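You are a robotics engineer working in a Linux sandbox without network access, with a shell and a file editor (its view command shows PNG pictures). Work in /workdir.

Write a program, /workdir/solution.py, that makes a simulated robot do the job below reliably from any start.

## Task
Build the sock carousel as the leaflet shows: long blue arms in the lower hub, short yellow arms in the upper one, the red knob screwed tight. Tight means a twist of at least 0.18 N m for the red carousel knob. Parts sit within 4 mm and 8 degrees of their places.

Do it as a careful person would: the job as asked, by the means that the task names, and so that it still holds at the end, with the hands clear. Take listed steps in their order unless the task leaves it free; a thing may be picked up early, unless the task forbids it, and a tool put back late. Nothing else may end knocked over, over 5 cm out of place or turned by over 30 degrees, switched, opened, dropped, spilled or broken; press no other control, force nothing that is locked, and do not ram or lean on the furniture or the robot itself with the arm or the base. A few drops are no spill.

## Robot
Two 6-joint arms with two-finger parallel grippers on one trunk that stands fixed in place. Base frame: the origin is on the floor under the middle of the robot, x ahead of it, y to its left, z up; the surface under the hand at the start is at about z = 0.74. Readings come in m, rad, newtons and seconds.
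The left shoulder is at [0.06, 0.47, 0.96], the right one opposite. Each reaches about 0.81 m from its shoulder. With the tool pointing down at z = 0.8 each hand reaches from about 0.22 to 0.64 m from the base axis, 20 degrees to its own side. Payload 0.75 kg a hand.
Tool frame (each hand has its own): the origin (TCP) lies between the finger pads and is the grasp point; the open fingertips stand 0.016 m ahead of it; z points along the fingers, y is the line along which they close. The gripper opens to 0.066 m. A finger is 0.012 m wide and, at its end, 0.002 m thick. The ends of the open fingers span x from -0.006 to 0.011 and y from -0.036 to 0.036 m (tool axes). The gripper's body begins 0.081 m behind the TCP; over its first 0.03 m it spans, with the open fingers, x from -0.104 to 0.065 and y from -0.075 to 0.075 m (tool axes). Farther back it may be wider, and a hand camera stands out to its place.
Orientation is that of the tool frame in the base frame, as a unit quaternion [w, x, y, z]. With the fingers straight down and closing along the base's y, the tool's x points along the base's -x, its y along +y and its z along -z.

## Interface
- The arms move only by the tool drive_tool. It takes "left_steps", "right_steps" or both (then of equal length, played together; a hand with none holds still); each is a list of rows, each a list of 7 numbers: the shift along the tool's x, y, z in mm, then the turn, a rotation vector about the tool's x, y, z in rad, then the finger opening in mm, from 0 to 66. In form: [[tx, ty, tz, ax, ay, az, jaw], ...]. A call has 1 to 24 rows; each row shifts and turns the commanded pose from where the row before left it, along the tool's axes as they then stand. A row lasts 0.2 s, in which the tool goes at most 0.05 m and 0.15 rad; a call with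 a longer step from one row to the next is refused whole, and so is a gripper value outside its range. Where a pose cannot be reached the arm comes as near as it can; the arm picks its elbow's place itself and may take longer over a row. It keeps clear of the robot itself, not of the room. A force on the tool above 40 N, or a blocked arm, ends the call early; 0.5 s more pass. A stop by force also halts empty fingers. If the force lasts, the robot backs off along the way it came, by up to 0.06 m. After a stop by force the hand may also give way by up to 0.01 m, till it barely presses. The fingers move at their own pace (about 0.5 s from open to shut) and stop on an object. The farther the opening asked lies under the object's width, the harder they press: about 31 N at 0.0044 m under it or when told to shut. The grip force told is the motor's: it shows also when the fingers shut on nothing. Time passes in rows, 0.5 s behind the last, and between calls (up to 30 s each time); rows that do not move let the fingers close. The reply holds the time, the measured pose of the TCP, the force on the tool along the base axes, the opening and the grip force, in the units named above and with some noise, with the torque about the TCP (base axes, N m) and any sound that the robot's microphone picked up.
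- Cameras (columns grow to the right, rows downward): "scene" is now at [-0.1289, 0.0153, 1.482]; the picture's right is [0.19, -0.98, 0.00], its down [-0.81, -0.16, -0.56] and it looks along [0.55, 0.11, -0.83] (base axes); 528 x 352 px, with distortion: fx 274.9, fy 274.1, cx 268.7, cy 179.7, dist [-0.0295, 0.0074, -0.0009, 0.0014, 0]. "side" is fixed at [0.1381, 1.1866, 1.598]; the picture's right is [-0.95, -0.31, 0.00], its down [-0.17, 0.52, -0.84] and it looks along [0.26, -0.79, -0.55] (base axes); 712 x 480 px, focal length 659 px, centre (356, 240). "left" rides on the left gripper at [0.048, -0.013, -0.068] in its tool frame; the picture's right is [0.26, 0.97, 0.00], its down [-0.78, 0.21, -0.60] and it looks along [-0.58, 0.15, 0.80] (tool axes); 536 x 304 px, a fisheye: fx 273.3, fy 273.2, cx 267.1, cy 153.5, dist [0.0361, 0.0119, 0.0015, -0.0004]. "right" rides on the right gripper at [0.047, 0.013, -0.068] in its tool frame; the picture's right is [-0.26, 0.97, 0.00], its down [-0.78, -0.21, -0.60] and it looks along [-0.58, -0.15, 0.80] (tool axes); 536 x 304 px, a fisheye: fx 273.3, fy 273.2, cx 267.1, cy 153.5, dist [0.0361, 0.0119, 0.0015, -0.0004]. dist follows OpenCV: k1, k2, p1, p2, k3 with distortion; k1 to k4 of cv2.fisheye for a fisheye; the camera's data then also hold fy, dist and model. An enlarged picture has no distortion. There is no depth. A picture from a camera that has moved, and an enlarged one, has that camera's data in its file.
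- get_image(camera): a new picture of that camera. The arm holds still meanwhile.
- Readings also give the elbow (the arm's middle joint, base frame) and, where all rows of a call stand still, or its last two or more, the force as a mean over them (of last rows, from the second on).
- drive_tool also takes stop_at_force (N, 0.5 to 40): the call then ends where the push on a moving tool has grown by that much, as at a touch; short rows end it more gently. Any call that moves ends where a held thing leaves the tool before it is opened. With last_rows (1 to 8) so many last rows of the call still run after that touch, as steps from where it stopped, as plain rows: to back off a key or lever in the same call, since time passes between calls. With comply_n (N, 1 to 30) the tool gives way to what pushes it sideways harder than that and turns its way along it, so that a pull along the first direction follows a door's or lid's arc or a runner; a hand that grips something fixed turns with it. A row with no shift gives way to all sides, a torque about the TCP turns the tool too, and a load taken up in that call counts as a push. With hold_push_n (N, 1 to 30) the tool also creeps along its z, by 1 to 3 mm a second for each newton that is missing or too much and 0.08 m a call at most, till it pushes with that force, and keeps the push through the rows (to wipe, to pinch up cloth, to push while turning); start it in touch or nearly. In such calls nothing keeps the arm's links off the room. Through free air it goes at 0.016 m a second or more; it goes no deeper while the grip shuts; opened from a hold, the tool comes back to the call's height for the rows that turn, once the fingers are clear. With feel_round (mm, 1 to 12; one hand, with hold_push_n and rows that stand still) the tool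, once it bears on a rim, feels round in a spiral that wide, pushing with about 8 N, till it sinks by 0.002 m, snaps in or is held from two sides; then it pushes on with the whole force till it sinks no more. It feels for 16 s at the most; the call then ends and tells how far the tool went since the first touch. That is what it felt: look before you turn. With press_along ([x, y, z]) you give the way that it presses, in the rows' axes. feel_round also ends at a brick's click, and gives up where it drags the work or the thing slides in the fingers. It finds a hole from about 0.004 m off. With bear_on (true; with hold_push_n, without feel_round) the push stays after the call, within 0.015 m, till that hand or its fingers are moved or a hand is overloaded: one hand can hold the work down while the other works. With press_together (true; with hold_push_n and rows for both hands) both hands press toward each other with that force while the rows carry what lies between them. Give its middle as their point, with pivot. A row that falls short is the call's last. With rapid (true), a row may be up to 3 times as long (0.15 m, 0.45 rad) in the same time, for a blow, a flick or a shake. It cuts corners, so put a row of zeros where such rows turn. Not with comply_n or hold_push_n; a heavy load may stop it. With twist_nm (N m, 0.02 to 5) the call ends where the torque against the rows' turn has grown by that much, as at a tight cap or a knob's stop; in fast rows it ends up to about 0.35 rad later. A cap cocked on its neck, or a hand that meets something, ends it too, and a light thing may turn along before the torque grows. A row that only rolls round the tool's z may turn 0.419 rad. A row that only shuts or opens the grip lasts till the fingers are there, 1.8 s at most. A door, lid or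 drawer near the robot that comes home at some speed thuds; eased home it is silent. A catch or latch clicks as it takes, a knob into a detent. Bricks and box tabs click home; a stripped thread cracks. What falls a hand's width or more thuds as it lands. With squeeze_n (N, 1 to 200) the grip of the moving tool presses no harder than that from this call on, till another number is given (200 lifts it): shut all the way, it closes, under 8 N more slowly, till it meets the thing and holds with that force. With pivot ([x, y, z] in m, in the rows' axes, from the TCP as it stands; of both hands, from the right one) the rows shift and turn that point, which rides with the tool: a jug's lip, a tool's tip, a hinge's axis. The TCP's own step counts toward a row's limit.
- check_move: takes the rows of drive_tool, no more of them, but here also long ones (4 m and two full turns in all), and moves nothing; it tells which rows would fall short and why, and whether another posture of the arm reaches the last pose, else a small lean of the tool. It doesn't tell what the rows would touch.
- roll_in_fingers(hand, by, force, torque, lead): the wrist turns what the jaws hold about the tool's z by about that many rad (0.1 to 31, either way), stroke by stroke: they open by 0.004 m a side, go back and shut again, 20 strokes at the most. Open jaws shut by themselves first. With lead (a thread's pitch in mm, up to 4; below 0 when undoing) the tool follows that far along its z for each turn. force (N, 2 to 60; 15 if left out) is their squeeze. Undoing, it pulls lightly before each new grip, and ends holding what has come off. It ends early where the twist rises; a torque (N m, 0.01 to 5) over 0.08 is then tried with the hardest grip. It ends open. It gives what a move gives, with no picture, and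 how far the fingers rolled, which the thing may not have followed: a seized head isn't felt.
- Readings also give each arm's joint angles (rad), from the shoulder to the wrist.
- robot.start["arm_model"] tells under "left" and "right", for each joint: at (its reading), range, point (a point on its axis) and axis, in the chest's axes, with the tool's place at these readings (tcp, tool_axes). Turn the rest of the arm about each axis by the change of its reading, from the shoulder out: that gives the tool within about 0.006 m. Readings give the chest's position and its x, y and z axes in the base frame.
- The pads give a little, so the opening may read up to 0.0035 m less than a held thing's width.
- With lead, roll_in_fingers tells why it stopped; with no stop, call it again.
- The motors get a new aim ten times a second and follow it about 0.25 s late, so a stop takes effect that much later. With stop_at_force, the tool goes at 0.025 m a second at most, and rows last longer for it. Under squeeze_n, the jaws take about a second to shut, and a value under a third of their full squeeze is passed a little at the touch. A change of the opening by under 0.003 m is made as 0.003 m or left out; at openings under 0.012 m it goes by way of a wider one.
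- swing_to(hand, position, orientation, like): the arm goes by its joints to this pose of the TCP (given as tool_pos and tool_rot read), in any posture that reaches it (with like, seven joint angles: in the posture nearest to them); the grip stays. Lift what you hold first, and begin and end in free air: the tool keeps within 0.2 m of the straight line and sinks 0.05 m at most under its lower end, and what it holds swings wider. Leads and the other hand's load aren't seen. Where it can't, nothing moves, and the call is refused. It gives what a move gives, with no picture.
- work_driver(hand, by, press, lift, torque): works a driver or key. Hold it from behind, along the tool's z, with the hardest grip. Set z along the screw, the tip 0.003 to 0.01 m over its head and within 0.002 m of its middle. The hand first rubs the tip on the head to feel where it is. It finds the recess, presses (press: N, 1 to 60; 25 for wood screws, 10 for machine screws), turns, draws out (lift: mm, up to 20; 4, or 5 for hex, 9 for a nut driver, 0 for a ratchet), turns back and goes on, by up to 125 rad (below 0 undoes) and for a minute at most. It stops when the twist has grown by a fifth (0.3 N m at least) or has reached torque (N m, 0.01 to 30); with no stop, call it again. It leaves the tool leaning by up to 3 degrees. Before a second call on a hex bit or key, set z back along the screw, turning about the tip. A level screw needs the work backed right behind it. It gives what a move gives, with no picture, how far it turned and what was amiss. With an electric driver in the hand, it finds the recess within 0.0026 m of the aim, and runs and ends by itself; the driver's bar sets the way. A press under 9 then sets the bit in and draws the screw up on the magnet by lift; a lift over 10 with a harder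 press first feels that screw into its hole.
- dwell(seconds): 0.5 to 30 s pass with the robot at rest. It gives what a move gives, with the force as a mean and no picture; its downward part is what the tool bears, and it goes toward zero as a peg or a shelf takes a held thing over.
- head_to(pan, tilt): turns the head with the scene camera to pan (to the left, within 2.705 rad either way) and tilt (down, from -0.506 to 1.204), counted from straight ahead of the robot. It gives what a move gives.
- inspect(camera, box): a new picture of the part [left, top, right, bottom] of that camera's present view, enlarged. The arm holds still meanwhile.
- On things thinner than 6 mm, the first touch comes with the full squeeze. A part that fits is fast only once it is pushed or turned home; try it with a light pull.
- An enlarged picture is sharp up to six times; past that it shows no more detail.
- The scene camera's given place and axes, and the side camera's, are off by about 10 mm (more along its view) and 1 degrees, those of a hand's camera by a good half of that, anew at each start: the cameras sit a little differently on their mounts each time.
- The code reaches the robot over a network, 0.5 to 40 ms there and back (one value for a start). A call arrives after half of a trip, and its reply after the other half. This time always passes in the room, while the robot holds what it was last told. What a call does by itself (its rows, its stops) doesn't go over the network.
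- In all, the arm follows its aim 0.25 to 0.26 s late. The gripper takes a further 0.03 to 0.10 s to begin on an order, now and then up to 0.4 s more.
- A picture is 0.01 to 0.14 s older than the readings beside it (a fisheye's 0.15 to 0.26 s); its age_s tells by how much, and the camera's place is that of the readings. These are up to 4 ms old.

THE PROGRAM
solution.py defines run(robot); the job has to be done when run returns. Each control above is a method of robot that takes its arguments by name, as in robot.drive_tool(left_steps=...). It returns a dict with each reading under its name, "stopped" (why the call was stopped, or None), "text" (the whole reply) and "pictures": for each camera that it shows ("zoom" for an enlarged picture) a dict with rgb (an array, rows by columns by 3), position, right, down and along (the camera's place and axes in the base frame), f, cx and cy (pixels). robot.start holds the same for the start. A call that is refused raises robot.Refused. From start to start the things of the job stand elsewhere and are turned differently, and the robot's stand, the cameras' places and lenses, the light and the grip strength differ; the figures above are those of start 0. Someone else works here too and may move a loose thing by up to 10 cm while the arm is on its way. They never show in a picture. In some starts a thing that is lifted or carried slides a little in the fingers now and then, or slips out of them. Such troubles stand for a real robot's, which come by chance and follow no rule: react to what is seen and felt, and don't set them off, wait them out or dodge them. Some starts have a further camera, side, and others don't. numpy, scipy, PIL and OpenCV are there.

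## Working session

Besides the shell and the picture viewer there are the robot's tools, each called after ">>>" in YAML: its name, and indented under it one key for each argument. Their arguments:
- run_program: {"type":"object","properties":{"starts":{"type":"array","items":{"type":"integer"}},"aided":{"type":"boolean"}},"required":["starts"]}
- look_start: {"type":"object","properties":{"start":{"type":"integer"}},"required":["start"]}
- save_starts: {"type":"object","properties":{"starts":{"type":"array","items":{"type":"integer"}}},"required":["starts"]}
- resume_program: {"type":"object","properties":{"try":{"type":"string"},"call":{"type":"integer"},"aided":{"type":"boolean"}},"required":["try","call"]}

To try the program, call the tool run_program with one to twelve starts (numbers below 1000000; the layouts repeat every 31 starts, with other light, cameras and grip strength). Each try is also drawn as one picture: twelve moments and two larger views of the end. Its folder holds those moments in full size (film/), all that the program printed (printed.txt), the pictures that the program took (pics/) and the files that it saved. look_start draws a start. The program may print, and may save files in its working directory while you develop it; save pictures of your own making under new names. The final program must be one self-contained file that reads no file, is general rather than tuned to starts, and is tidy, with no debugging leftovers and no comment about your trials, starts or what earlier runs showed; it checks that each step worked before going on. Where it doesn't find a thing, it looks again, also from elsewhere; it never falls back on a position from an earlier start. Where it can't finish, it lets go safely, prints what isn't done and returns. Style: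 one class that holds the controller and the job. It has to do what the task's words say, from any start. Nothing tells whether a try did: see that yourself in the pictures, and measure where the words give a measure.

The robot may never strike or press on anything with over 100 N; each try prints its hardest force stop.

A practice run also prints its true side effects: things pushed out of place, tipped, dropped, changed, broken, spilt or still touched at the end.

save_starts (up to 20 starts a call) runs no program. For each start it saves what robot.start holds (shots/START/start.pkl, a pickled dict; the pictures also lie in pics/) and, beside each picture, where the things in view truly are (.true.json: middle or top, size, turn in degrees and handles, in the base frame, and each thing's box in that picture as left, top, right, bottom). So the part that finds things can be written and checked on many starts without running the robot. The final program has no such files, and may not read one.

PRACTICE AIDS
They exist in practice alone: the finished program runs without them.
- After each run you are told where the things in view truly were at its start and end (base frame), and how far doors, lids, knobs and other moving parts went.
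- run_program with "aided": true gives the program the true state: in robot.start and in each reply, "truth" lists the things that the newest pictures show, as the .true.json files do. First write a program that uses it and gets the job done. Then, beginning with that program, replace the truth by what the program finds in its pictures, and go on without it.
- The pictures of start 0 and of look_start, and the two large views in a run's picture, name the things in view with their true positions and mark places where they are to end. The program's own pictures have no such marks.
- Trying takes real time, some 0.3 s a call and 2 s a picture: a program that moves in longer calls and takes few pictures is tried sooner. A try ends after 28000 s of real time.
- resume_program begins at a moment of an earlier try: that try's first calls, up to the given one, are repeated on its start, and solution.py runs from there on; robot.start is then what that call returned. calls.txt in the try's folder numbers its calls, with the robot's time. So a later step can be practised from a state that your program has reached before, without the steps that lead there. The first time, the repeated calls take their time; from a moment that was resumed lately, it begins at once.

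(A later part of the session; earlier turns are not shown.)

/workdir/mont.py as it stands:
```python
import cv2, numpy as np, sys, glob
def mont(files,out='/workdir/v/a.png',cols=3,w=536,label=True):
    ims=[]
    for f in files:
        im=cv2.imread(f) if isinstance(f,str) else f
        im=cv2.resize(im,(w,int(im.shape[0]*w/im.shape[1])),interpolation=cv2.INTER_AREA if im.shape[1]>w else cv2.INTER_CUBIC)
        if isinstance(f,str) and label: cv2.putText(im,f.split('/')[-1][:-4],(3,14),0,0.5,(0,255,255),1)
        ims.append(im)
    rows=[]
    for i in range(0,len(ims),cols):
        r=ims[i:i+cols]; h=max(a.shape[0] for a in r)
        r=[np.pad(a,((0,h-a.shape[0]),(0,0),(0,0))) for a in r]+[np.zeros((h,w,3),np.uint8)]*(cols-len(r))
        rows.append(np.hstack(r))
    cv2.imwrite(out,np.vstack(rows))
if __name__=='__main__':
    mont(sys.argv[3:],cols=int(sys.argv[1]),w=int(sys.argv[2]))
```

>>> run_program:
  starts: [131,132,102,103,104,105,106,107,108]

```text
start 131: the program ran to its end; ended at 2175 s after 1729 calls; force stops 0; side effects: none; picture: runs/033_start131/film.png
truly, at the start (base frame, m): carousel foot middle [0.538, 0.075, 0.859], turned -158.0 degrees; blue hub middle [0.463, 0.47, 0.76], turned 82.0 degrees; long blue peg arm middle [0.679, 0.523, 0.744], turned -34.0 degrees; long blue peg arm middle [0.592, 0.4, 0.764], turned -90.0 degrees; long blue peg arm middle [0.406, 0.265, 0.756], turned -72.0 degrees; long blue peg arm middle [0.526, 0.255, 0.764], turned -98.0 degrees; long blue peg arm middle [0.616, 0.274, 0.768], turned 0.0 degrees; yellow hub middle [0.513, -0.212, 0.76], turned 172.0 degrees; short yellow peg arm middle [0.6, -0.105, 0.752], turned -5.0 degrees; short yellow peg arm middle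 [0.44, -0.261, 0.751], turned -11.0 degrees; short yellow peg arm middle [0.617, -0.232, 0.768], turned -4.0 degrees; short yellow peg arm middle [0.591, -0.351, 0.764], turned -169.0 degrees; short yellow peg arm middle [0.611, -0.311, 0.768], turned -4.0 degrees; white carousel post middle [0.549, 0.439, 0.785], turned -9.0 degrees; white flanged spool middle [0.39, -0.184, 0.768], turned -52.0 degrees; teal hub cover middle [0.488, -0.338, 0.761], turned 63.0 degrees
truly, at the end (base frame, m): carousel foot middle [0.443, 0.122, 0.859], turned -156.0 degrees; blue hub middle [0.444, 0.122, 0.848], turned -78.0 degrees; long blue peg arm middle [0.459, 0.047, 0.853], turned -78.0 degrees; long blue peg arm middle [0.387, 0.173, 0.851], turned 138.0 degrees; long blue peg arm middle [0.226, -0.034, 0.05], turned -136.0 degrees; long blue peg arm middle [0.475, 0.192, 0.85], turned 66.0 degrees; long blue peg arm middle [0.377, 0.084, 0.853], turned -150.0 degrees; yellow hub middle [0.554, -0.166, 0.76], turned 176.0 degrees; short yellow peg arm middle [0.6, -0.105, 0.752], turned -5.0 degrees; short yellow peg arm middle [0.44, -0.261, 0.751], turned -11.0 degrees; short yellow peg arm middle [0.617, -0.232, 0.768], turned -4.0 degrees; short yellow peg arm middle [0.591, -0.351, 0.764], turned -169.0 degrees; short yellow peg arm middle [0.611, -0.311, 0.768], turned -4.0 degrees; white carousel post middle [0.443, 0.122, 0.798], turned 88.0 degrees; white flanged spool middle [0.39, -0.184, 0.768], turned -52.0 degrees; teal hub cover middle [0.488, -0.338, 0.761], turned 63.0 degrees
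Setback: the yellow hub is no longer in its place.
Setback: the blue hub is not where it was.
Setback: the blue arm does not go in.
Setback: the blue arm is not where it was.
Setback: the blue arm does not go in.
Setback: the blue arm is not where it was.
Setback: the blue arm was missed.
Setback: the blue arm is not where it was.
Setback: the blue arm is nowhere to be seen.
Setback: the blue arm is nowhere to be seen.
Setback: the blue arm is nowhere to be seen.
Setback: the blue arm is nowhere to be seen.
Setback: the blue arm is nowhere to be seen.
Setback: the blue arm is nowhere to be seen.
Setback: the blue arm is nowhere to be seen.
Not done: arm 5 of the blue hub, the spool, the yellow hub, arm 1 of the yellow hub, arm 2 of the yellow hub, arm 3 of the yellow hub, arm 4 of the yellow hub, arm 5 of the yellow hub, the cover, setting the knob on the rod, lining the arms up, screwing the knob on, tightening the knob.

start 132: the program ran to its end; ended at 1897 s after 1447 calls; force stops 0; side effects: none; picture: runs/033_start132/film.png
truly, at the start (base frame, m): carousel foot middle [0.569, 0.087, 0.859], turned -74.0 degrees; blue hub middle [0.494, 0.525, 0.752], turned -11.0 degrees; long blue peg arm middle [0.634, 0.491, 0.762], turned -99.0 degrees; long blue peg arm middle [0.595, 0.376, 0.768], turned -2.0 degrees; long blue peg arm middle [0.388, 0.413, 0.756], turned -118.0 degrees; long blue peg arm middle [0.522, 0.259, 0.764], turned -111.0 degrees; long blue peg arm middle [0.617, 0.296, 0.764], turned -86.0 degrees; yellow hub middle [0.432, -0.231, 0.76], turned -149.0 degrees; short yellow peg arm middle [0.601, -0.155, 0.768], turned 0.0 degrees; short yellow peg arm middle [0.601, -0.195, 0.768], turned 0.0 degrees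; short yellow peg arm middle [0.601, -0.235, 0.768], turned 0.0 degrees; short yellow peg arm middle [0.492, -0.301, 0.752], turned -7.0 degrees; short yellow peg arm middle [0.534, -0.349, 0.752], turned 174.0 degrees; white carousel post middle [0.689, 0.476, 0.785], turned 164.0 degrees; white flanged spool middle [0.49, -0.112, 0.776], turned 3.0 degrees; teal hub cover middle [0.417, -0.353, 0.756], turned 161.0 degrees
truly, at the end (base frame, m): carousel foot middle [0.447, 0.106, 0.859], turned -82.0 degrees; blue hub middle [0.447, 0.107, 0.847], turned -3.0 degrees; long blue peg arm middle [0.475, 0.178, 0.85], turned 69.0 degrees; long blue peg arm middle [0.387, 0.155, 0.851], turned 141.0 degrees; long blue peg arm middle [0.524, 0.103, 0.852], turned -3.0 degrees; long blue peg arm middle [0.383, 0.065, 0.852], turned -147.0 degrees; long blue peg arm middle [0.468, 0.033, 0.853], turned -75.0 degrees; yellow hub middle [0.447, 0.106, 0.927], turned -147.0 degrees; short yellow peg arm middle [0.468, 0.162, 0.932], turned 69.0 degrees; short yellow peg arm middle [0.4, 0.144, 0.932], turned 142.0 degrees; short yellow peg arm middle [0.397, 0.073, 0.933], turned -147.0 degrees; short yellow peg arm middle [0.462, 0.049, 0.933], turned -74.0 degrees; short yellow peg arm middle [0.506, 0.104, 0.932], turned -3.0 degrees; white carousel post middle [0.448, 0.106, 0.798], turned 124.0 degrees; white flanged spool middle [0.447, 0.106, 0.887], turned -57.0 degrees; teal hub cover middle [0.447, 0.106, 0.952], turned 10.0 degrees
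Setback: the blue arm was missed.

start 102: the program ran to its end; ended at 1860 s after 1394 calls; force stops 0; side effects: none; picture: runs/033_start102/film.png
truly, at the start (base frame, m): carousel foot middle [0.511, 0.071, 0.859], turned -130.0 degrees; blue hub middle [0.493, 0.437, 0.76], turned -92.0 degrees; long blue peg arm middle [0.626, 0.443, 0.768], turned -2.0 degrees; long blue peg arm middle [0.531, 0.508, 0.759], turned 25.0 degrees; long blue peg arm middle [0.472, 0.37, 0.764], turned -171.0 degrees; long blue peg arm middle [0.543, 0.305, 0.766], turned -177.0 degrees; long blue peg arm middle [0.62, 0.258, 0.766], turned 163.0 degrees; yellow hub middle [0.505, -0.238, 0.76], turned -89.0 degrees; short yellow peg arm middle [0.534, -0.152, 0.752], turned 138.0 degrees; short yellow peg arm middle [0.621, -0.197, 0.768], turned 1.0 degrees; short yellow peg arm middle [0.621, -0.237, 0.768], turned 1.0 degrees; short yellow peg arm middle [0.621, -0.277, 0.768], turned 1.0 degrees; short yellow peg arm middle [0.622, -0.317, 0.768], turned 1.0 degrees; white carousel post middle [0.404, 0.493, 0.777], turned 112.0 degrees; white flanged spool middle [0.392, -0.206, 0.768], turned -155.0 degrees; teal hub cover middle [0.439, -0.32, 0.753], turned -84.0 degrees
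truly, at the end (base frame, m): carousel foot middle [0.45, 0.116, 0.859], turned -134.0 degrees; blue hub middle [0.451, 0.116, 0.848], turned 142.0 degrees; long blue peg arm middle [0.387, 0.073, 0.853], turned -146.0 degrees; long blue peg arm middle [0.391, 0.164, 0.852], turned 142.0 degrees; long blue peg arm middle [0.477, 0.188, 0.851], turned 70.0 degrees; long blue peg arm middle [0.528, 0.112, 0.851], turned -2.0 degrees; long blue peg arm middle [0.472, 0.042, 0.852], turned -74.0 degrees; yellow hub middle [0.45, 0.117, 0.928], turned -146.0 degrees; short yellow peg arm middle [0.509, 0.114, 0.932], turned -2.0 degrees; short yellow peg arm middle [0.47, 0.173, 0.932], turned 70.0 degrees; short yellow peg arm middle [0.466, 0.059, 0.933], turned -74.0 degrees; short yellow peg arm middle [0.4, 0.083, 0.933], turned -146.0 degrees; short yellow peg arm middle [0.403, 0.153, 0.933], turned 142.0 degrees; white carousel post middle [0.45, 0.116, 0.798], turned 20.0 degrees; white flanged spool middle [0.45, 0.116, 0.888], turned -125.0 degrees; teal hub cover middle [0.45, 0.116, 0.952], turned -23.0 degrees
Setback: the knob is no longer in its place.

start 103: the program ran to its end; ended at 1880 s after 1447 calls; force stops 0; side effects: none; picture: runs/033_start103/film.png
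truly, at the start (base frame, m): carousel foot middle [0.539, -0.047, 0.859], turned 7.0 degrees; blue hub middle [0.505, 0.328, 0.76], turned -18.0 degrees; long blue peg arm middle [0.4, 0.23, 0.744], turned -88.0 degrees; long blue peg arm middle [0.685, 0.42, 0.756], turned 3.0 degrees; long blue peg arm middle [0.53, 0.382, 0.764], turned 179.0 degrees; long blue peg arm middle [0.616, 0.231, 0.768], turned -1.0 degrees; long blue peg arm middle [0.523, 0.108, 0.756], turned -25.0 degrees; yellow hub middle [0.485, -0.335, 0.76], turned -90.0 degrees; short yellow peg arm middle [0.569, -0.192, 0.749], turned -150.0 degrees; short yellow peg arm middle [0.601, -0.295, 0.768], turned 0.0 degrees; short yellow peg arm middle [0.601, -0.335, 0.768], turned 0.0 degrees; short yellow peg arm middle [0.601, -0.375, 0.768], turned 0.0 degrees; short yellow peg arm middle [0.601, -0.415, 0.768], turned 0.0 degrees; white carousel post middle [0.578, 0.425, 0.777], turned 2.0 degrees; white flanged spool middle [0.395, -0.234, 0.768], turned -4.0 degrees; teal hub cover middle [0.467, -0.419, 0.761], turned 75.0 degrees
truly, at the end (base frame, m): carousel foot middle [0.438, -0.105, 0.859], turned 5.0 degrees; blue hub middle [0.438, -0.105, 0.848], turned 169.0 degrees; long blue peg arm middle [0.49, -0.161, 0.853], turned -47.0 degrees; long blue peg arm middle [0.401, -0.172, 0.851], turned -119.0 degrees; long blue peg arm middle [0.508, -0.072, 0.853], turned 25.0 degrees; long blue peg arm middle [0.363, -0.09, 0.85], turned 169.0 degrees; long blue peg arm middle [0.428, -0.029, 0.852], turned 97.0 degrees; yellow hub middle [0.438, -0.105, 0.927], turned 25.0 degrees; short yellow peg arm middle [0.432, -0.046, 0.932], turned 97.0 degrees; short yellow peg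 arm middle [0.409, -0.157, 0.932], turned -119.0 degrees; short yellow peg arm middle [0.493, -0.08, 0.933], turned 25.0 degrees; short yellow peg arm middle [0.38, -0.094, 0.932], turned 169.0 degrees; short yellow peg arm middle [0.478, -0.15, 0.933], turned -47.0 degrees; white carousel post middle [0.438, -0.105, 0.798], turned -46.0 degrees; white flanged spool middle [0.438, -0.106, 0.887], turned 146.0 degrees; teal hub cover middle [0.438, -0.106, 0.952], turned -6.0 degrees
Setback: the blue arm is no longer in its place.
Setback: the blue arm is not where it was.

start 104: the program ran to its end; ended at 2387 s after 1837 calls; force stops 0; side effects: none; picture: runs/033_start104/film.png
truly, at the start (base frame, m): carousel foot middle [0.509, -0.046, 0.859], turned 85.0 degrees; blue hub middle [0.502, 0.331, 0.76], turned 77.0 degrees; long blue peg arm middle [0.519, 0.433, 0.744], turned 179.0 degrees; long blue peg arm middle [0.653, 0.425, 0.759], turned 29.0 degrees; long blue peg arm middle [0.402, 0.372, 0.756], turned -88.0 degrees; long blue peg arm middle [0.62, 0.24, 0.768], turned -1.0 degrees; long blue peg arm middle [0.62, 0.2, 0.768], turned -1.0 degrees; yellow hub middle [0.505, -0.321, 0.76], turned -43.0 degrees; short yellow peg arm middle [0.612, -0.259, 0.768], turned -1.0 degrees; short yellow peg arm middle [0.612, -0.315, 0.768], turned 171.0 degrees; short yellow peg arm middle [0.443, -0.371, 0.752], turned 98.0 degrees; short yellow peg arm middle [0.61, -0.379, 0.768], turned -1.0 degrees; short yellow peg arm middle [0.609, -0.419, 0.768], turned -1.0 degrees; white carousel post middle [0.565, 0.279, 0.785], turned -119.0 degrees; white flanged spool middle [0.469, -0.228, 0.776], turned 120.0 degrees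; teal hub cover middle [0.493, -0.426, 0.761], turned -91.0 degrees
truly, at the end (base frame, m): carousel foot middle [0.432, -0.091, 0.859], turned 63.0 degrees; blue hub middle [0.432, -0.091, 0.847], turned 42.0 degrees; long blue peg arm middle [0.416, -0.166, 0.851], turned -102.0 degrees; long blue peg arm middle [0.356, -0.099, 0.851], turned -174.0 degrees; long blue peg arm middle [0.499, -0.129, 0.852], turned -30.0 degrees; long blue peg arm middle [0.489, -0.039, 0.853], turned 42.0 degrees; long blue peg arm middle [0.401, -0.021, 0.852], turned 114.0 degrees; yellow hub middle [0.432, -0.091, 0.927], turned 38.0 degrees; short yellow peg arm middle [0.416, -0.148, 0.932], turned -106.0 degrees; short yellow peg arm middle [0.479, -0.054, 0.933], turned 38.0 degrees; short yellow peg arm middle [0.411, -0.035, 0.933], turned 110.0 degrees; short yellow peg arm middle [0.482, -0.123, 0.932], turned -34.0 degrees; short yellow peg arm middle [0.373, -0.093, 0.932], turned -178.0 degrees; white carousel post middle [0.432, -0.091, 0.798], turned 107.0 degrees; white flanged spool middle [0.433, -0.091, 0.888], turned -103.0 degrees; teal hub cover middle [0.433, -0.091, 0.952], turned -142.0 degrees
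Setback: the blue hub slipped out of the fingers.
Setback: the blue arm does not go in.

start 105: the program ran to its end; ended at 1974 s after 1557 calls; force stops 0; side effects: none; picture: runs/033_start105/film.png
truly, at the start (base frame, m): carousel foot middle [0.533, 0.077, 0.859], turned -67.0 degrees; blue hub middle [0.418, 0.49, 0.758], turned -40.0 degrees; long blue peg arm middle [0.537, 0.481, 0.764], turned 87.0 degrees; long blue peg arm middle [0.399, 0.282, 0.744], turned -104.0 degrees; long blue peg arm middle [0.462, 0.381, 0.764], turned 171.0 degrees; long blue peg arm middle [0.618, 0.335, 0.768], turned 0.0 degrees; long blue peg arm middle [0.623, 0.188, 0.744], turned 8.0 degrees; yellow hub middle [0.476, -0.228, 0.76], turned -88.0 degrees; short yellow peg arm middle [0.562, -0.16, 0.767], turned 155.0 degrees; short yellow peg arm middle [0.419, -0.232, 0.752], turned -100.0 degrees; short yellow peg arm middle [0.592, -0.224, 0.768], turned 2.0 degrees; short yellow peg arm middle [0.593, -0.264, 0.768], turned 2.0 degrees; short yellow peg arm middle [0.577, -0.342, 0.764], turned -147.0 degrees; white carousel post middle [0.618, 0.495, 0.785], turned -20.0 degrees; white flanged spool middle [0.419, -0.116, 0.776], turned 98.0 degrees; teal hub cover middle [0.479, -0.317, 0.761], turned -88.0 degrees
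truly, at the end (base frame, m): carousel foot middle [0.446, 0.118, 0.859], turned -69.0 degrees; blue hub middle [0.446, 0.118, 0.847], turned -75.0 degrees; long blue peg arm middle [0.523, 0.114, 0.852], turned -3.0 degrees; long blue peg arm middle [0.382, 0.076, 0.852], turned -147.0 degrees; long blue peg arm middle [0.387, 0.166, 0.851], turned 141.0 degrees; long blue peg arm middle [0.473, 0.19, 0.851], turned 69.0 degrees; long blue peg arm middle [0.466, 0.044, 0.853], turned -75.0 degrees; yellow hub middle [0.446, 0.118, 0.927], turned -146.0 degrees; short yellow peg arm middle [0.398, 0.154, 0.932], turned 142.0 degrees; short yellow peg arm middle [0.462, 0.06, 0.933], turned -74.0 degrees; short yellow peg arm middle [0.466, 0.174, 0.932], turned 70.0 degrees; short yellow peg arm middle [0.505, 0.116, 0.932], turned -2.0 degrees; short yellow peg arm middle [0.396, 0.084, 0.933], turned -146.0 degrees; white carousel post middle [0.447, 0.118, 0.798], turned -4.0 degrees; white flanged spool middle [0.446, 0.118, 0.887], turned 110.0 degrees; teal hub cover middle [0.446, 0.117, 0.952], turned -76.0 degrees
Setback: the blue arm does not go in.
Setback: the cover is not in its place.

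start 106: the program ran to its end; ended at 699 s after 699 calls; force stops 0; side effects: sa post on the floor; picture: runs/033_start106/film.png
truly, at the start (base frame, m): carousel foot middle [0.525, 0.127, 0.859], turned 168.0 degrees; blue hub middle [0.435, 0.495, 0.76], turned -90.0 degrees; long blue peg arm middle [0.568, 0.505, 0.768], turned 0.0 degrees; long blue peg arm middle [0.54, 0.571, 0.756], turned 175.0 degrees; long blue peg arm middle [0.568, 0.425, 0.768], turned 0.0 degrees; long blue peg arm middle [0.568, 0.385, 0.768], turned 0.0 degrees; long blue peg arm middle [0.568, 0.345, 0.768], turned 0.0 degrees; yellow hub middle [0.431, -0.185, 0.76], turned 33.0 degrees; short yellow peg arm middle [0.559, -0.118, 0.768], turned 3.0 degrees; short yellow peg arm middle [0.568, -0.172, 0.768], turned -179.0 degrees; short yellow peg arm middle [0.564, -0.198, 0.768], turned 3.0 degrees; short yellow peg arm middle [0.566, -0.238, 0.768], turned 3.0 degrees; short yellow peg arm middle [0.568, -0.278, 0.768], turned 3.0 degrees; white carousel post middle [0.335, 0.516, 0.777], turned 166.0 degrees; white flanged spool middle [0.353, -0.07, 0.768], turned 55.0 degrees; teal hub cover middle [0.409, -0.271, 0.761], turned 169.0 degrees
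truly, at the end (base frame, m): carousel foot middle [0.389, 0.063, 0.859], turned 171.0 degrees; blue hub middle [0.435, 0.495, 0.76], turned -90.0 degrees; long blue peg arm middle [0.568, 0.505, 0.768], turned 0.0 degrees; long blue peg arm middle [0.54, 0.571, 0.756], turned 175.0 degrees; long blue peg arm middle [0.568, 0.425, 0.768], turned 0.0 degrees; long blue peg arm middle [0.568, 0.385, 0.768], turned 0.0 degrees; long blue peg arm middle [0.568, 0.345, 0.768], turned 0.0 degrees; yellow hub middle [0.431, -0.185, 0.76], turned 33.0 degrees; short yellow peg arm middle [0.559, -0.118, 0.768], turned 3.0 degrees; short yellow peg arm middle [0.568, -0.172, 0.768], turned -179.0 degrees; short yellow peg arm middle [0.564, -0.198, 0.768], turned 3.0 degrees; short yellow peg arm middle [0.566, -0.238, 0.768], turned 3.0 degrees; short yellow peg arm middle [0.568, -0.278, 0.768], turned 3.0 degrees; white carousel post middle [0.129, 0.548, 0.011], turned 117.0 degrees; white flanged spool middle [0.457, -0.38, 0.768], turned 56.0 degrees; teal hub cover middle [0.409, -0.271, 0.761], turned 169.0 degrees
Setback: the post is not where it was.
Setback: the post is nowhere to be seen.
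Setback: the post is nowhere to be seen.
Setback: the post is nowhere to be seen.
Setback: the post is nowhere to be seen.
Setback: the post is nowhere to be seen.
Setback: the post is nowhere to be seen.
Setback: the post is nowhere to be seen.
Not done: the post, the blue hub, arm 1 of the blue hub, arm 2 of the blue hub, arm 3 of the blue hub, arm 4 of the blue hub, arm 5 of the blue hub, the spool, the yellow hub, arm 1 of the yellow hub, arm 2 of the yellow hub, arm 3 of the yellow hub, arm 4 of the yellow hub, arm 5 of the yellow hub, the cover, setting the knob on the rod, lining the arms up, screwing the knob on, tightening the knob.

start 107: the program ran to its end; ended at 1732 s after 1347 calls; force stops 0; side effects: none; picture: runs/033_start107/film.png
truly, at the start (base frame, m): carousel foot middle [0.577, -0.016, 0.859], turned -19.0 degrees; blue hub middle [0.564, 0.397, 0.76], turned 160.0 degrees; long blue peg arm middle [0.459, 0.295, 0.764], turned 178.0 degrees; long blue peg arm middle [0.415, 0.415, 0.756], turned -171.0 degrees; long blue peg arm middle [0.618, 0.275, 0.768], turned 0.0 degrees; long blue peg arm middle [0.618, 0.235, 0.768], turned 0.0 degrees; long blue peg arm middle [0.623, 0.109, 0.744], turned 155.0 degrees; yellow hub middle [0.497, -0.339, 0.76], turned -96.0 degrees; short yellow peg arm middle [0.416, -0.27, 0.744], turned 91.0 degrees; short yellow peg arm middle [0.446, -0.369, 0.764], turned -94.0 degrees; short yellow peg arm middle [0.612, -0.351, 0.768], turned -6.0 degrees; short yellow peg arm middle [0.608, -0.391, 0.768], turned -6.0 degrees; short yellow peg arm middle [0.604, -0.43, 0.768], turned -6.0 degrees; white carousel post middle [0.444, 0.251, 0.785], turned 11.0 degrees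; white flanged spool middle [0.513, -0.216, 0.776], turned -96.0 degrees; teal hub cover middle [0.488, -0.427, 0.761], turned -96.0 degrees
truly, at the end (base frame, m): carousel foot middle [0.438, -0.114, 0.859], turned -21.0 degrees; blue hub middle [0.438, -0.114, 0.848], turned -80.0 degrees; long blue peg arm middle [0.37, -0.15, 0.851], turned -152.0 degrees; long blue peg arm middle [0.383, -0.06, 0.851], turned 136.0 degrees; long blue peg arm middle [0.472, -0.045, 0.852], turned 64.0 degrees; long blue peg arm middle [0.451, -0.19, 0.852], turned -80.0 degrees; long blue peg arm middle [0.514, -0.125, 0.853], turned -8.0 degrees; yellow hub middle [0.438, -0.115, 0.927], turned -153.0 degrees; short yellow peg arm middle [0.395, -0.073, 0.932], turned 135.0 degrees; short yellow peg arm middle [0.385, -0.142, 0.932], turned -153.0 degrees; short yellow peg arm middle [0.465, -0.062, 0.933], turned 63.0 degrees; short yellow peg arm middle [0.447, -0.174, 0.933], turned -81.0 degrees; short yellow peg arm middle [0.497, -0.124, 0.933], turned -9.0 degrees; white carousel post middle [0.438, -0.114, 0.798], turned -53.0 degrees; white flanged spool middle [0.439, -0.115, 0.888], turned -130.0 degrees; teal hub cover middle [0.438, -0.115, 0.952], turned 54.0 degrees
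Setback: the blue arm was missed.

start 108: the program ran to its end; ended at 1867 s after 1442 calls; force stops 0; side effects: none; picture: runs/033_start108/film.png
truly, at the start (base frame, m): carousel foot middle [0.497, -0.042, 0.859], turned 137.0 degrees; blue hub middle [0.412, 0.312, 0.757], turned 50.0 degrees; long blue peg arm middle [0.61, 0.435, 0.744], turned -2.0 degrees; long blue peg arm middle [0.435, 0.441, 0.744], turned 159.0 degrees; long blue peg arm middle [0.416, 0.224, 0.763], turned 178.0 degrees; long blue peg arm middle [0.618, 0.235, 0.768], turned 0.0 degrees; long blue peg arm middle [0.627, 0.136, 0.762], turned 61.0 degrees; yellow hub middle [0.471, -0.329, 0.76], turned -170.0 degrees; short yellow peg arm middle [0.605, -0.273, 0.768], turned -8.0 degrees; short yellow peg arm middle [0.6, -0.313, 0.768], turned -8.0 degrees; short yellow peg arm middle [0.594, -0.353, 0.768], turned -8.0 degrees; short yellow peg arm middle [0.589, -0.392, 0.768], turned -8.0 degrees; short yellow peg arm middle [0.577, -0.451, 0.764], turned -108.0 degrees; white carousel post middle [0.422, 0.126, 0.777], turned -37.0 degrees; white flanged spool middle [0.491, -0.25, 0.776], turned -98.0 degrees; teal hub cover middle [0.476, -0.448, 0.761], turned -147.0 degrees
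truly, at the end (base frame, m): carousel foot middle [0.44, -0.099, 0.859], turned 130.0 degrees; blue hub middle [0.44, -0.1, 0.848], turned 180.0 degrees; long blue peg arm middle [0.502, -0.145, 0.85], turned -36.0 degrees; long blue peg arm middle [0.502, -0.054, 0.852], turned 36.0 degrees; long blue peg arm middle [0.416, -0.027, 0.853], turned 108.0 degrees; long blue peg arm middle [0.416, -0.172, 0.851], turned -108.0 degrees; long blue peg arm middle [0.363, -0.1, 0.852], turned 180.0 degrees; yellow hub middle [0.44, -0.099, 0.927], turned -108.0 degrees; short yellow peg arm middle [0.422, -0.156, 0.932], turned -108.0 degrees; short yellow peg arm middle [0.488, -0.064, 0.932], turned 36.0 degrees; short yellow peg arm middle [0.488, -0.134, 0.932], turned -36.0 degrees; short yellow peg arm middle [0.38, -0.099, 0.933], turned -180.0 degrees; short yellow peg arm middle [0.421, -0.042, 0.933], turned 108.0 degrees; white carousel post middle [0.44, -0.099, 0.798], turned -44.0 degrees; white flanged spool middle [0.44, -0.099, 0.887], turned 36.0 degrees; teal hub cover middle [0.44, -0.099, 0.952], turned 149.0 degrees
```

```bash
cd /workdir && head -60 runs/033_start106/calls.txt | cut -c1-200; ls runs/033_start106/film; ls runs/033_start106/pics | grep png | head -80 | tr '\n' ' '
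```

```text
1 0.8 s swing_to
2 1.5 s swing_to
3 3.7 s swing_to
4 5.7 s swing_to
5 7.0 s head_to
6 8.0 s dwell
7 8.0 s get_image
8 8.1 s inspect
9 8.1 s inspect
10 8.1 s inspect
11 8.2 s inspect
12 8.2 s inspect
13 8.2 s inspect
14 33.0 s swing_to
15 34.1 s dwell
16 34.1 s inspect
17 36.5 s swing_to
18 37.5 s dwell
19 37.6 s inspect
20 39.6 s swing_to
21 41.1 s swing_to
22 42.1 s dwell
23 42.1 s inspect
24 44.1 s swing_to
25 45.2 s dwell
26 45.2 s inspect
27 47.0 s swing_to
28 48.8 s swing_to
29 49.8 s dwell
30 49.8 s inspect
31 52.3 s swing_to
32 54.3 s swing_to
33 55.3 s dwell
34 55.3 s inspect
35 57.6 s swing_to
36 58.6 s dwell
37 58.6 s inspect
38 59.7 s swing_to
39 60.8 s dwell
40 60.8 s inspect
41 63.9 s swing_to
42 66.0 s swing_to
43 67.0 s dwell
44 67.0 s inspect
45 69.8 s swing_to
46 70.8 s dwell
47 70.8 s inspect
48 73.5 s swing_to
49 75.3 s swing_to
50 76.3 s dwell
51 76.3 s inspect
52 78.3 s swing_to
53 80.0 s swing_to
54 81.0 s dwell
55 81.0 s inspect
56 83.1 s swing_to
57 84.3 s swing_to
58 85.3 s dwell
59 85.4 s inspect
60 88.0 s swing_to
00_0s.png
01_40s.png
02_64s.png
03_88s.png
04_135s.png
05_182s.png
06_235s.png
07_298s.png
08_373s.png
09_462s.png
10_573s.png
11_699s.png
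000_left.png 000_right.png 000_scene.png 000_side.png 008_scene.png 009_zoom.png 010_zoom.png 011_zoom.png 012_zoom.png 013_zoom.png 014_zoom.png 018_zoom.png 021_zoom.png 026_zoom.png 030_zoom.png 034_zoom.png 039_zoom.png 043_zoom.png 046_zoom.png 051_zoom.png 055_zoom.png 060_zoom.png 065_zoom.png 069_zoom.png 073_zoom.png 076_zoom.png 080_zoom.png 085_zoom.png 088_zoom.png 089_zoom.png 090_zoom.png 091_zoom.png 092_zoom.png 093_zoom.png 097_zoom.png 098_zoom.png 099_zoom.png 100_zoom.png 104_zoom.png 105_zoom.png 108_zoom.png 109_zoom.png 110_zoom.png 111_zoom.png 115_zoom.png 116_zoom.png 117_zoom.png 118_zoom.png 119_zoom.png 120_zoom.png 125_zoom.png 130_zoom.png 134_zoom.png 145_zoom.png 160_zoom.png 167_zoom.png 168_zoom.png 169_zoom.png 170_zoom.png 187_zoom.png 192_zoom.png 195_zoom.png 202_zoom.png 203_zoom.png 204_zoom.png 205_zoom.png 206_zoom.png 207_zoom.png 208_zoom.png 209_zoom.png 210_zoom.png 213_zoom.png 214_zoom.png 215_zoom.png 216_zoom.png 217_zoom.png 218_zoom.png 221_zoom.png 222_zoom.png 223_zoom.png 
```

View /workdir/runs/033_start106/film.png

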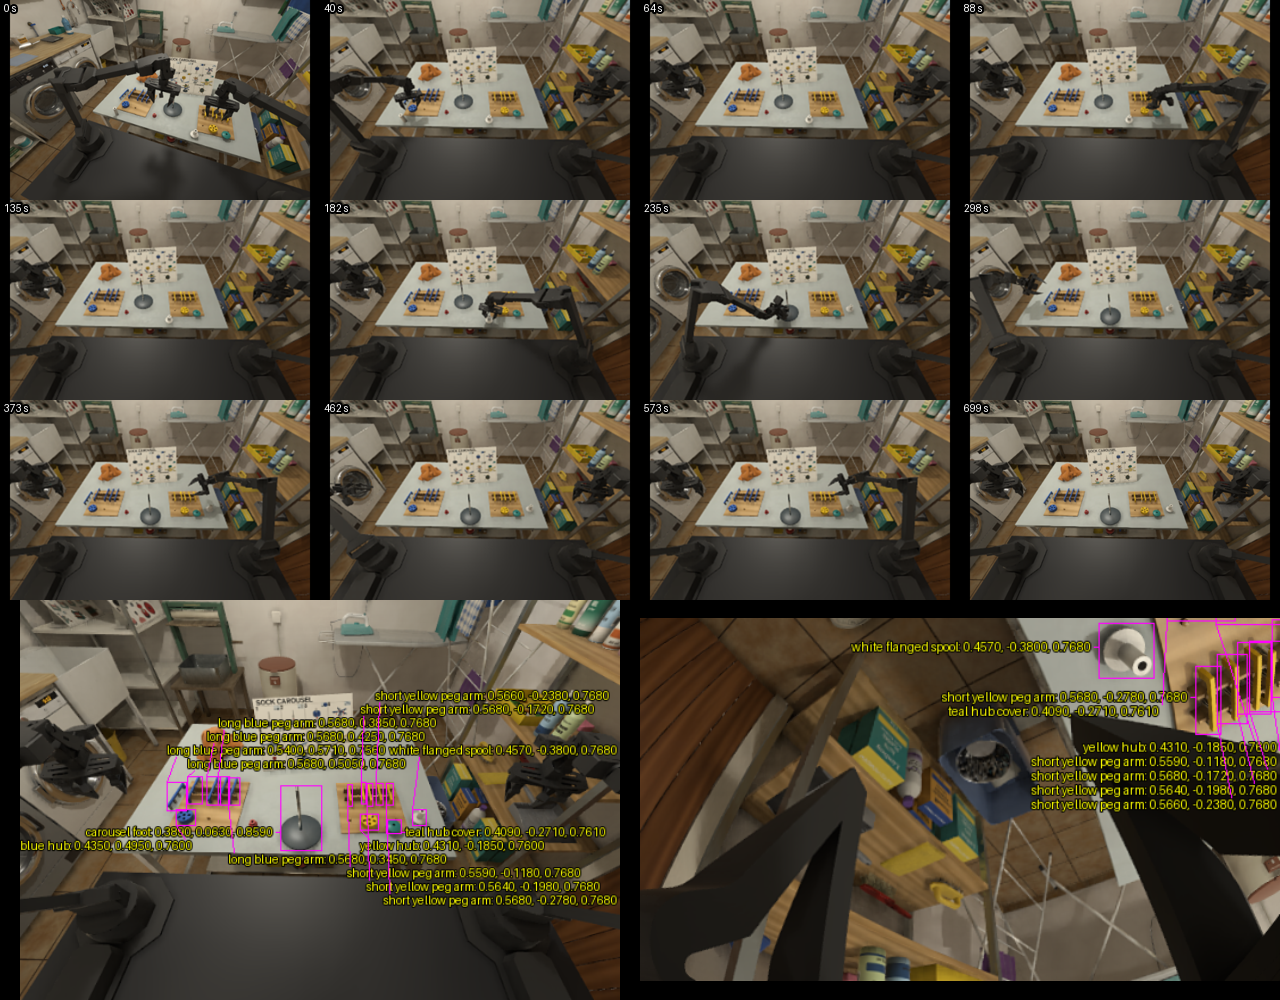

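```bash
cd /workdir/runs/033_start106 && python3 ../../mont.py 4 400 pics/008_scene.png pics/009_zoom.png pics/010_zoom.png pics/011_zoom.png pics/018_zoom.png pics/021_zoom.png pics/026_zoom.png pics/030_zoom.png pics/034_zoom.png pics/039_zoom.png film/01_40s.png film/02_64s.png; cd /workdir; sed -n '/    def calibrate_on/,/    def examine(/p' core.py
```

```text
    def calibrate_on(self, hand, hub):
        """Looks at a hub from all round, and calibrates the hand after each look."""
        home = heading(hand.shoulder - hub.pose[:3, 3])
        hub.place, turns, misses = Record(pose=hub.pose, flat=False), range(0, 72, 9), 0
        for turn, rise, roll in (0, 70, 0), (0, 80, -110), (50, 45, 0), (0, 35, 0), (-50, 45, 0), (0, 80, 110):
            points = carry(hub.pose, hub.shape.key)
            shot = self.look(hand, points, 130, home + turn, rise, 15 + 3 * len(turns), roll=roll)
            seen = Record(shape=hub.shape, pose=hub.pose, place=hub.place)
            if shot and self.locate(seen, shot, 40, turns) > 0.7:
                if len(turns) > 1:
                    hub.place.pose, turns = seen.pose, (0,)
                self.record(seen, shot)
                self.calibrate()
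                hub.pose = hub.place.pose
            elif shot:
                misses += 1
                if misses > 1:
                    raise RuntimeError("the %s is no longer in its place" % hub.name)

    # ------------------------------------------------------------------------ finding

    def seat_on_floor(self, thing, eye):
        """Slides a thing along the line of sight till it rests on the table, a board or a rack."""
        for _ in range(2):
            points = carry(thing.pose, thing.shape.points)
            drop = (points[:, 2] - self.floor(points)).min()
            upright_arm = thing.shape.kind == "arm" and thing.pose[2, 2] > 0.9
            if upright_arm and any(self.on_rack(thing, board) for board in self.boards):
                drop = thing.pose[2, 3] - TABLE - RAIL_TOP
            ray = points.mean(0) - eye
            thing.pose = at(*-ray * drop / ray[2]) @ thing.pose

    def on_rack(self, arm, board):
        x, y, _ = carry(inv(board.pose) @ arm.pose, [(0, 0, 0), (arm.shape.end, 0, 0)]).T
        return x.min() < 21 and x.max() > 63 and abs(y.mean()) < 100

    def search(self, name, shots, region):
        """The pose in which a thing that is not yet known fits the pictures best."""
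        model, known = SHAPES[name], screens_of(self.things + self.boards)
        masks, found = [unexplained(shot, self.things) for shot in shots], []
        views = [Record(**{**vars(shot), "screens": shot.screens + known}) for shot in shots]
        shifts = np.vstack([grid(9, 3) + (0, 0, z) for z in ((-4, 0, 4) if len(shots) > 1 else (0,))])
        flat = model.kind in ("board", "foot")
        doubts = [spread((8, 8, 2), (0.2, 0.2, 3))] if flat else [spread(5, 0.7), spread(5, 8)]
        groups = [slice(None)] + [slice(k, k + 1) for k in range(len(shots)) if len(shots) > 1]
        for group, sign in itertools.product(groups, signs(model)):
            for blob in blobs(shots[group], masks[group], sign, region, sign.count):
                trials = [Record(name=name, shape=model, pose=blob @ pose, fitted=False, task=None, arms={}, proud=0,
                                 tried=()) for pose in sign.poses]
                for trial in trials:
                    if len(shots[group]) == 1 and model.kind != "board":
                        self.seat_on_floor(trial, shots[group][0].pose[:3, 3])
                    scores = slide(trial, views, shifts, 2.5)
                    trial.pose, trial.score = at(*shifts[scores.argmax()]) @ trial.pose, scores.max()
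                for trial, doubt in itertools.product(sorted(trials, key=lambda trial: -trial.score)[:4], doubts):
                    found.append(Record(**vars(trial)))
                    found[-1].merit = merit(found[-1], doubt, views, masks) * sign.trust
                    if not self.on_table(carry(found[-1].pose, model.middle), 5):
                        found[-1].merit, found[-1].match = -np.inf, 0
                best = max(found, key=lambda trial: trial.merit)
                if best.match > 0.7:
                    break
            if best.match > 0.7:
                break
        best = right_way_round(best, views)
        for shot in shots:
            shot.layers.clear()
        return best

    def area(self, side):
        """Where on the table the things of a side (1 is left, 0 the middle) may be."""
        x, y = PLAN[..., 0] - self.front[0], PLAN[..., 1] - self.front[1]
        on_side = y * side > 0 if side else np.abs(y) < 200
        return self.on_table(PLAN, 10) & (x < np.where(np.abs(y) < 290, 400, 440)) & on_side

    def on_table(self, points, margin):
        x, y = points[..., 0], points[..., 1]
        return (x > self.front[0] + margin) & (y > self.sides[0] + 2 * margin) & (y < self.sides[1] - 2 * margin)

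    def first_look(self):
        """Finds everything roughly with the scene camera."""
        self.things, self.boards, self.sightings = [], [], []
        self.note(self.robot.head_to(pan=self.daring * self.random.normal() / 200, tilt=0.87))
        self.rest()
        self.eye = camera_pose(self.robot.get_image(camera="scene")["pictures"]["scene"])
        shot = self.overview(TABLE_VIEW)
        self.boards = [self.search(hand.name + " board", [shot], self.area(hand.side)) for hand in self.hands]
        self.find_table_edges(shot)
        self.foot = self.search("foot", [shot], self.area(0))
        self.things = [self.foot]
        for hand in self.hands:
            for name in PARTS[hand.name]:
                self.things.append(self.search(name, [shot], self.area(hand.side)))
        return shot

    def find_table_edges(self, shot):
        """Finds the table's front edge and its sides in a picture of the scene camera."""
        middle = np.mean([board.pose[:3, 3] for board in self.boards], 0)
        view = plan_view([shot], [unexplained(shot, [])], "white", TABLE)
        profile = np.median(view[:, np.abs(PLAN[0, :, 1] - middle[1]) < 420], 1)
        rises = np.flatnonzero((profile[3:] - profile[:-3] > 0.07) & (PLAN[3:, 0, 0] < middle[0] - 165))
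        self.front = np.array([PLAN[rises[-1] + 1, 0, 0] if len(rises) else middle[0] - 190, middle[1], TABLE])
        profile = np.median(view[np.abs(PLAN[:, 0, 0] - self.front[0] - 210) < 190], 0)
        dark = PLAN[0, profile < -0.3, 1] - middle[1]
        self.sides = middle[1] + np.array([dark[dark < -540].max(initial=-620), dark[dark > 540].min(initial=620)])

    def calibrate_all(self, shot):
        """Calibrates both hands on the hubs and the foot, then the scene camera on the same things."""
        foot, marks = self.foot, [self.foot, self.thing("blue hub"), self.thing("yellow hub")]
        rough, key = [mark.pose[:3, 3] for mark in marks], self.foot.shape.key
        foot.place = Record(pose=foot.pose, flat=True)
        for hand, hub in zip(self.hands, marks[1:]):
            self.calibrate_on(hand, hub)
            for points, span, rise in (key[key[:, 2] < 60], 230, 50), (key[key[:, 2] > 150], 150, 30):
                home = heading(hand.shoulder - foot.pose[:3, 3])
                view = self.look(hand, carry(foot.pose, points), span, home, rise, 30)
                if view and self.locate(foot, view, 35, doubt=(8, 0.5)) > 0.5:
                    self.record(foot, view)
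            self.calibrate()
            foot.pose = foot.place.pose
            self.park(hand)
        for mark in marks:
            mark.pose = mark.place.pose
        shift = np.mean([mark.pose[:3, 3] for mark in marks] - np.array(rough), 0)
        shot.pose, shot.doubt = at(*shift) @ shot.pose, (15, 1.5)
        fit(marks, [spread(0.3, 0.1)] * 3, [shot], (20, 14, 10, 6, 4, 3, 2))
        if min(mark.match for mark in marks) < 0.5 - self.daring / 50:
            raise RuntimeError("the hands' cameras and the scene camera disagree")
        self.eye = shot.pose
        self.find_table_edges(shot)

    def thing(self, name):
        return next(thing for thing in self.things if thing.name == name)

    def loose(self, hand):
        return [thing for thing in self.things if thing.name in PARTS[hand.name] and not thing.fitted]

    def survey(self, hand):
        """Finds the board and the loose parts of a hand's side in pictures from three places."""
        board, loose = self.boards[self.hands.index(hand)], self.loose(hand)
        points = np.vstack([carry(board.pose, board.shape.solids[0].corners)]
                           + [carry(thing.pose, thing.shape.key[:6]) for thing in loose if thing.match > 0.6])
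        self.interpret(hand, [self.overview(points, 60), *self.wide_views(hand, points)])

    def wide_views(self, hand, points):
        """Pictures of a part of the table from above and from the hand's side, as far as it gets there."""
        shots = [self.look(hand, points, 300, bearing * hand.side, rise, 40, 170)
                 for bearing, rise in ((180, 85), (90, 50))]
        return [shot for shot in shots if shot]

    def interpret(self, hand, shots):
        """Replaces the board and the loose parts of a hand's side by what pictures show of them."""
        board, loose = self.boards[self.hands.index(hand)], self.loose(hand)
        self.things = [thing for thing in self.things if thing not in loose]
        self.boards.remove(board)
        board = self.search(board.name, shots, self.area(hand.side))
        self.boards.insert(self.hands.index(hand), board)
        shots[0].doubt, flat = (5, 0.1), spread(5, (0.5, 0.5, 3))
        fit([board], [flat], shots, (10, 7, 5, 3, 2))
        shots[0].doubt, board.eye = (1, 0.05), shots[0].pose
        for thing in loose:
            self.things.append(self.search(thing.name, shots, self.area(hand.side)))
        good = [thing for thing in self.loose(hand) if thing.match > 0.5]
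        fit([board, *good], [flat] + [spread(3, 3)] * len(good), shots, (5, 3, 2, 2))

    def find_board(self, board):
        """Looks with the scene camera whether a board has been shifted."""
        shot = self.overview(carry(board.pose, board.shape.key), 30)
        shot.pose, shot.doubt, shot.screens = board.eye, (0.1, 0.01), shot.screens + screens_of(self.things)
        seen = Record(shape=board.shape, pose=board.pose)
        if self.locate(seen, shot, 30, (0, -3, 3), ((8, 8, 0.1), (0.02, 0.02, 3))) > 0.6:
            if norm(carry(seen.pose, board.shape.key) - carry(board.pose, board.shape.key), axis=1).max() > 4:
                board.pose = seen.pose

    def examine(self, thing):
```

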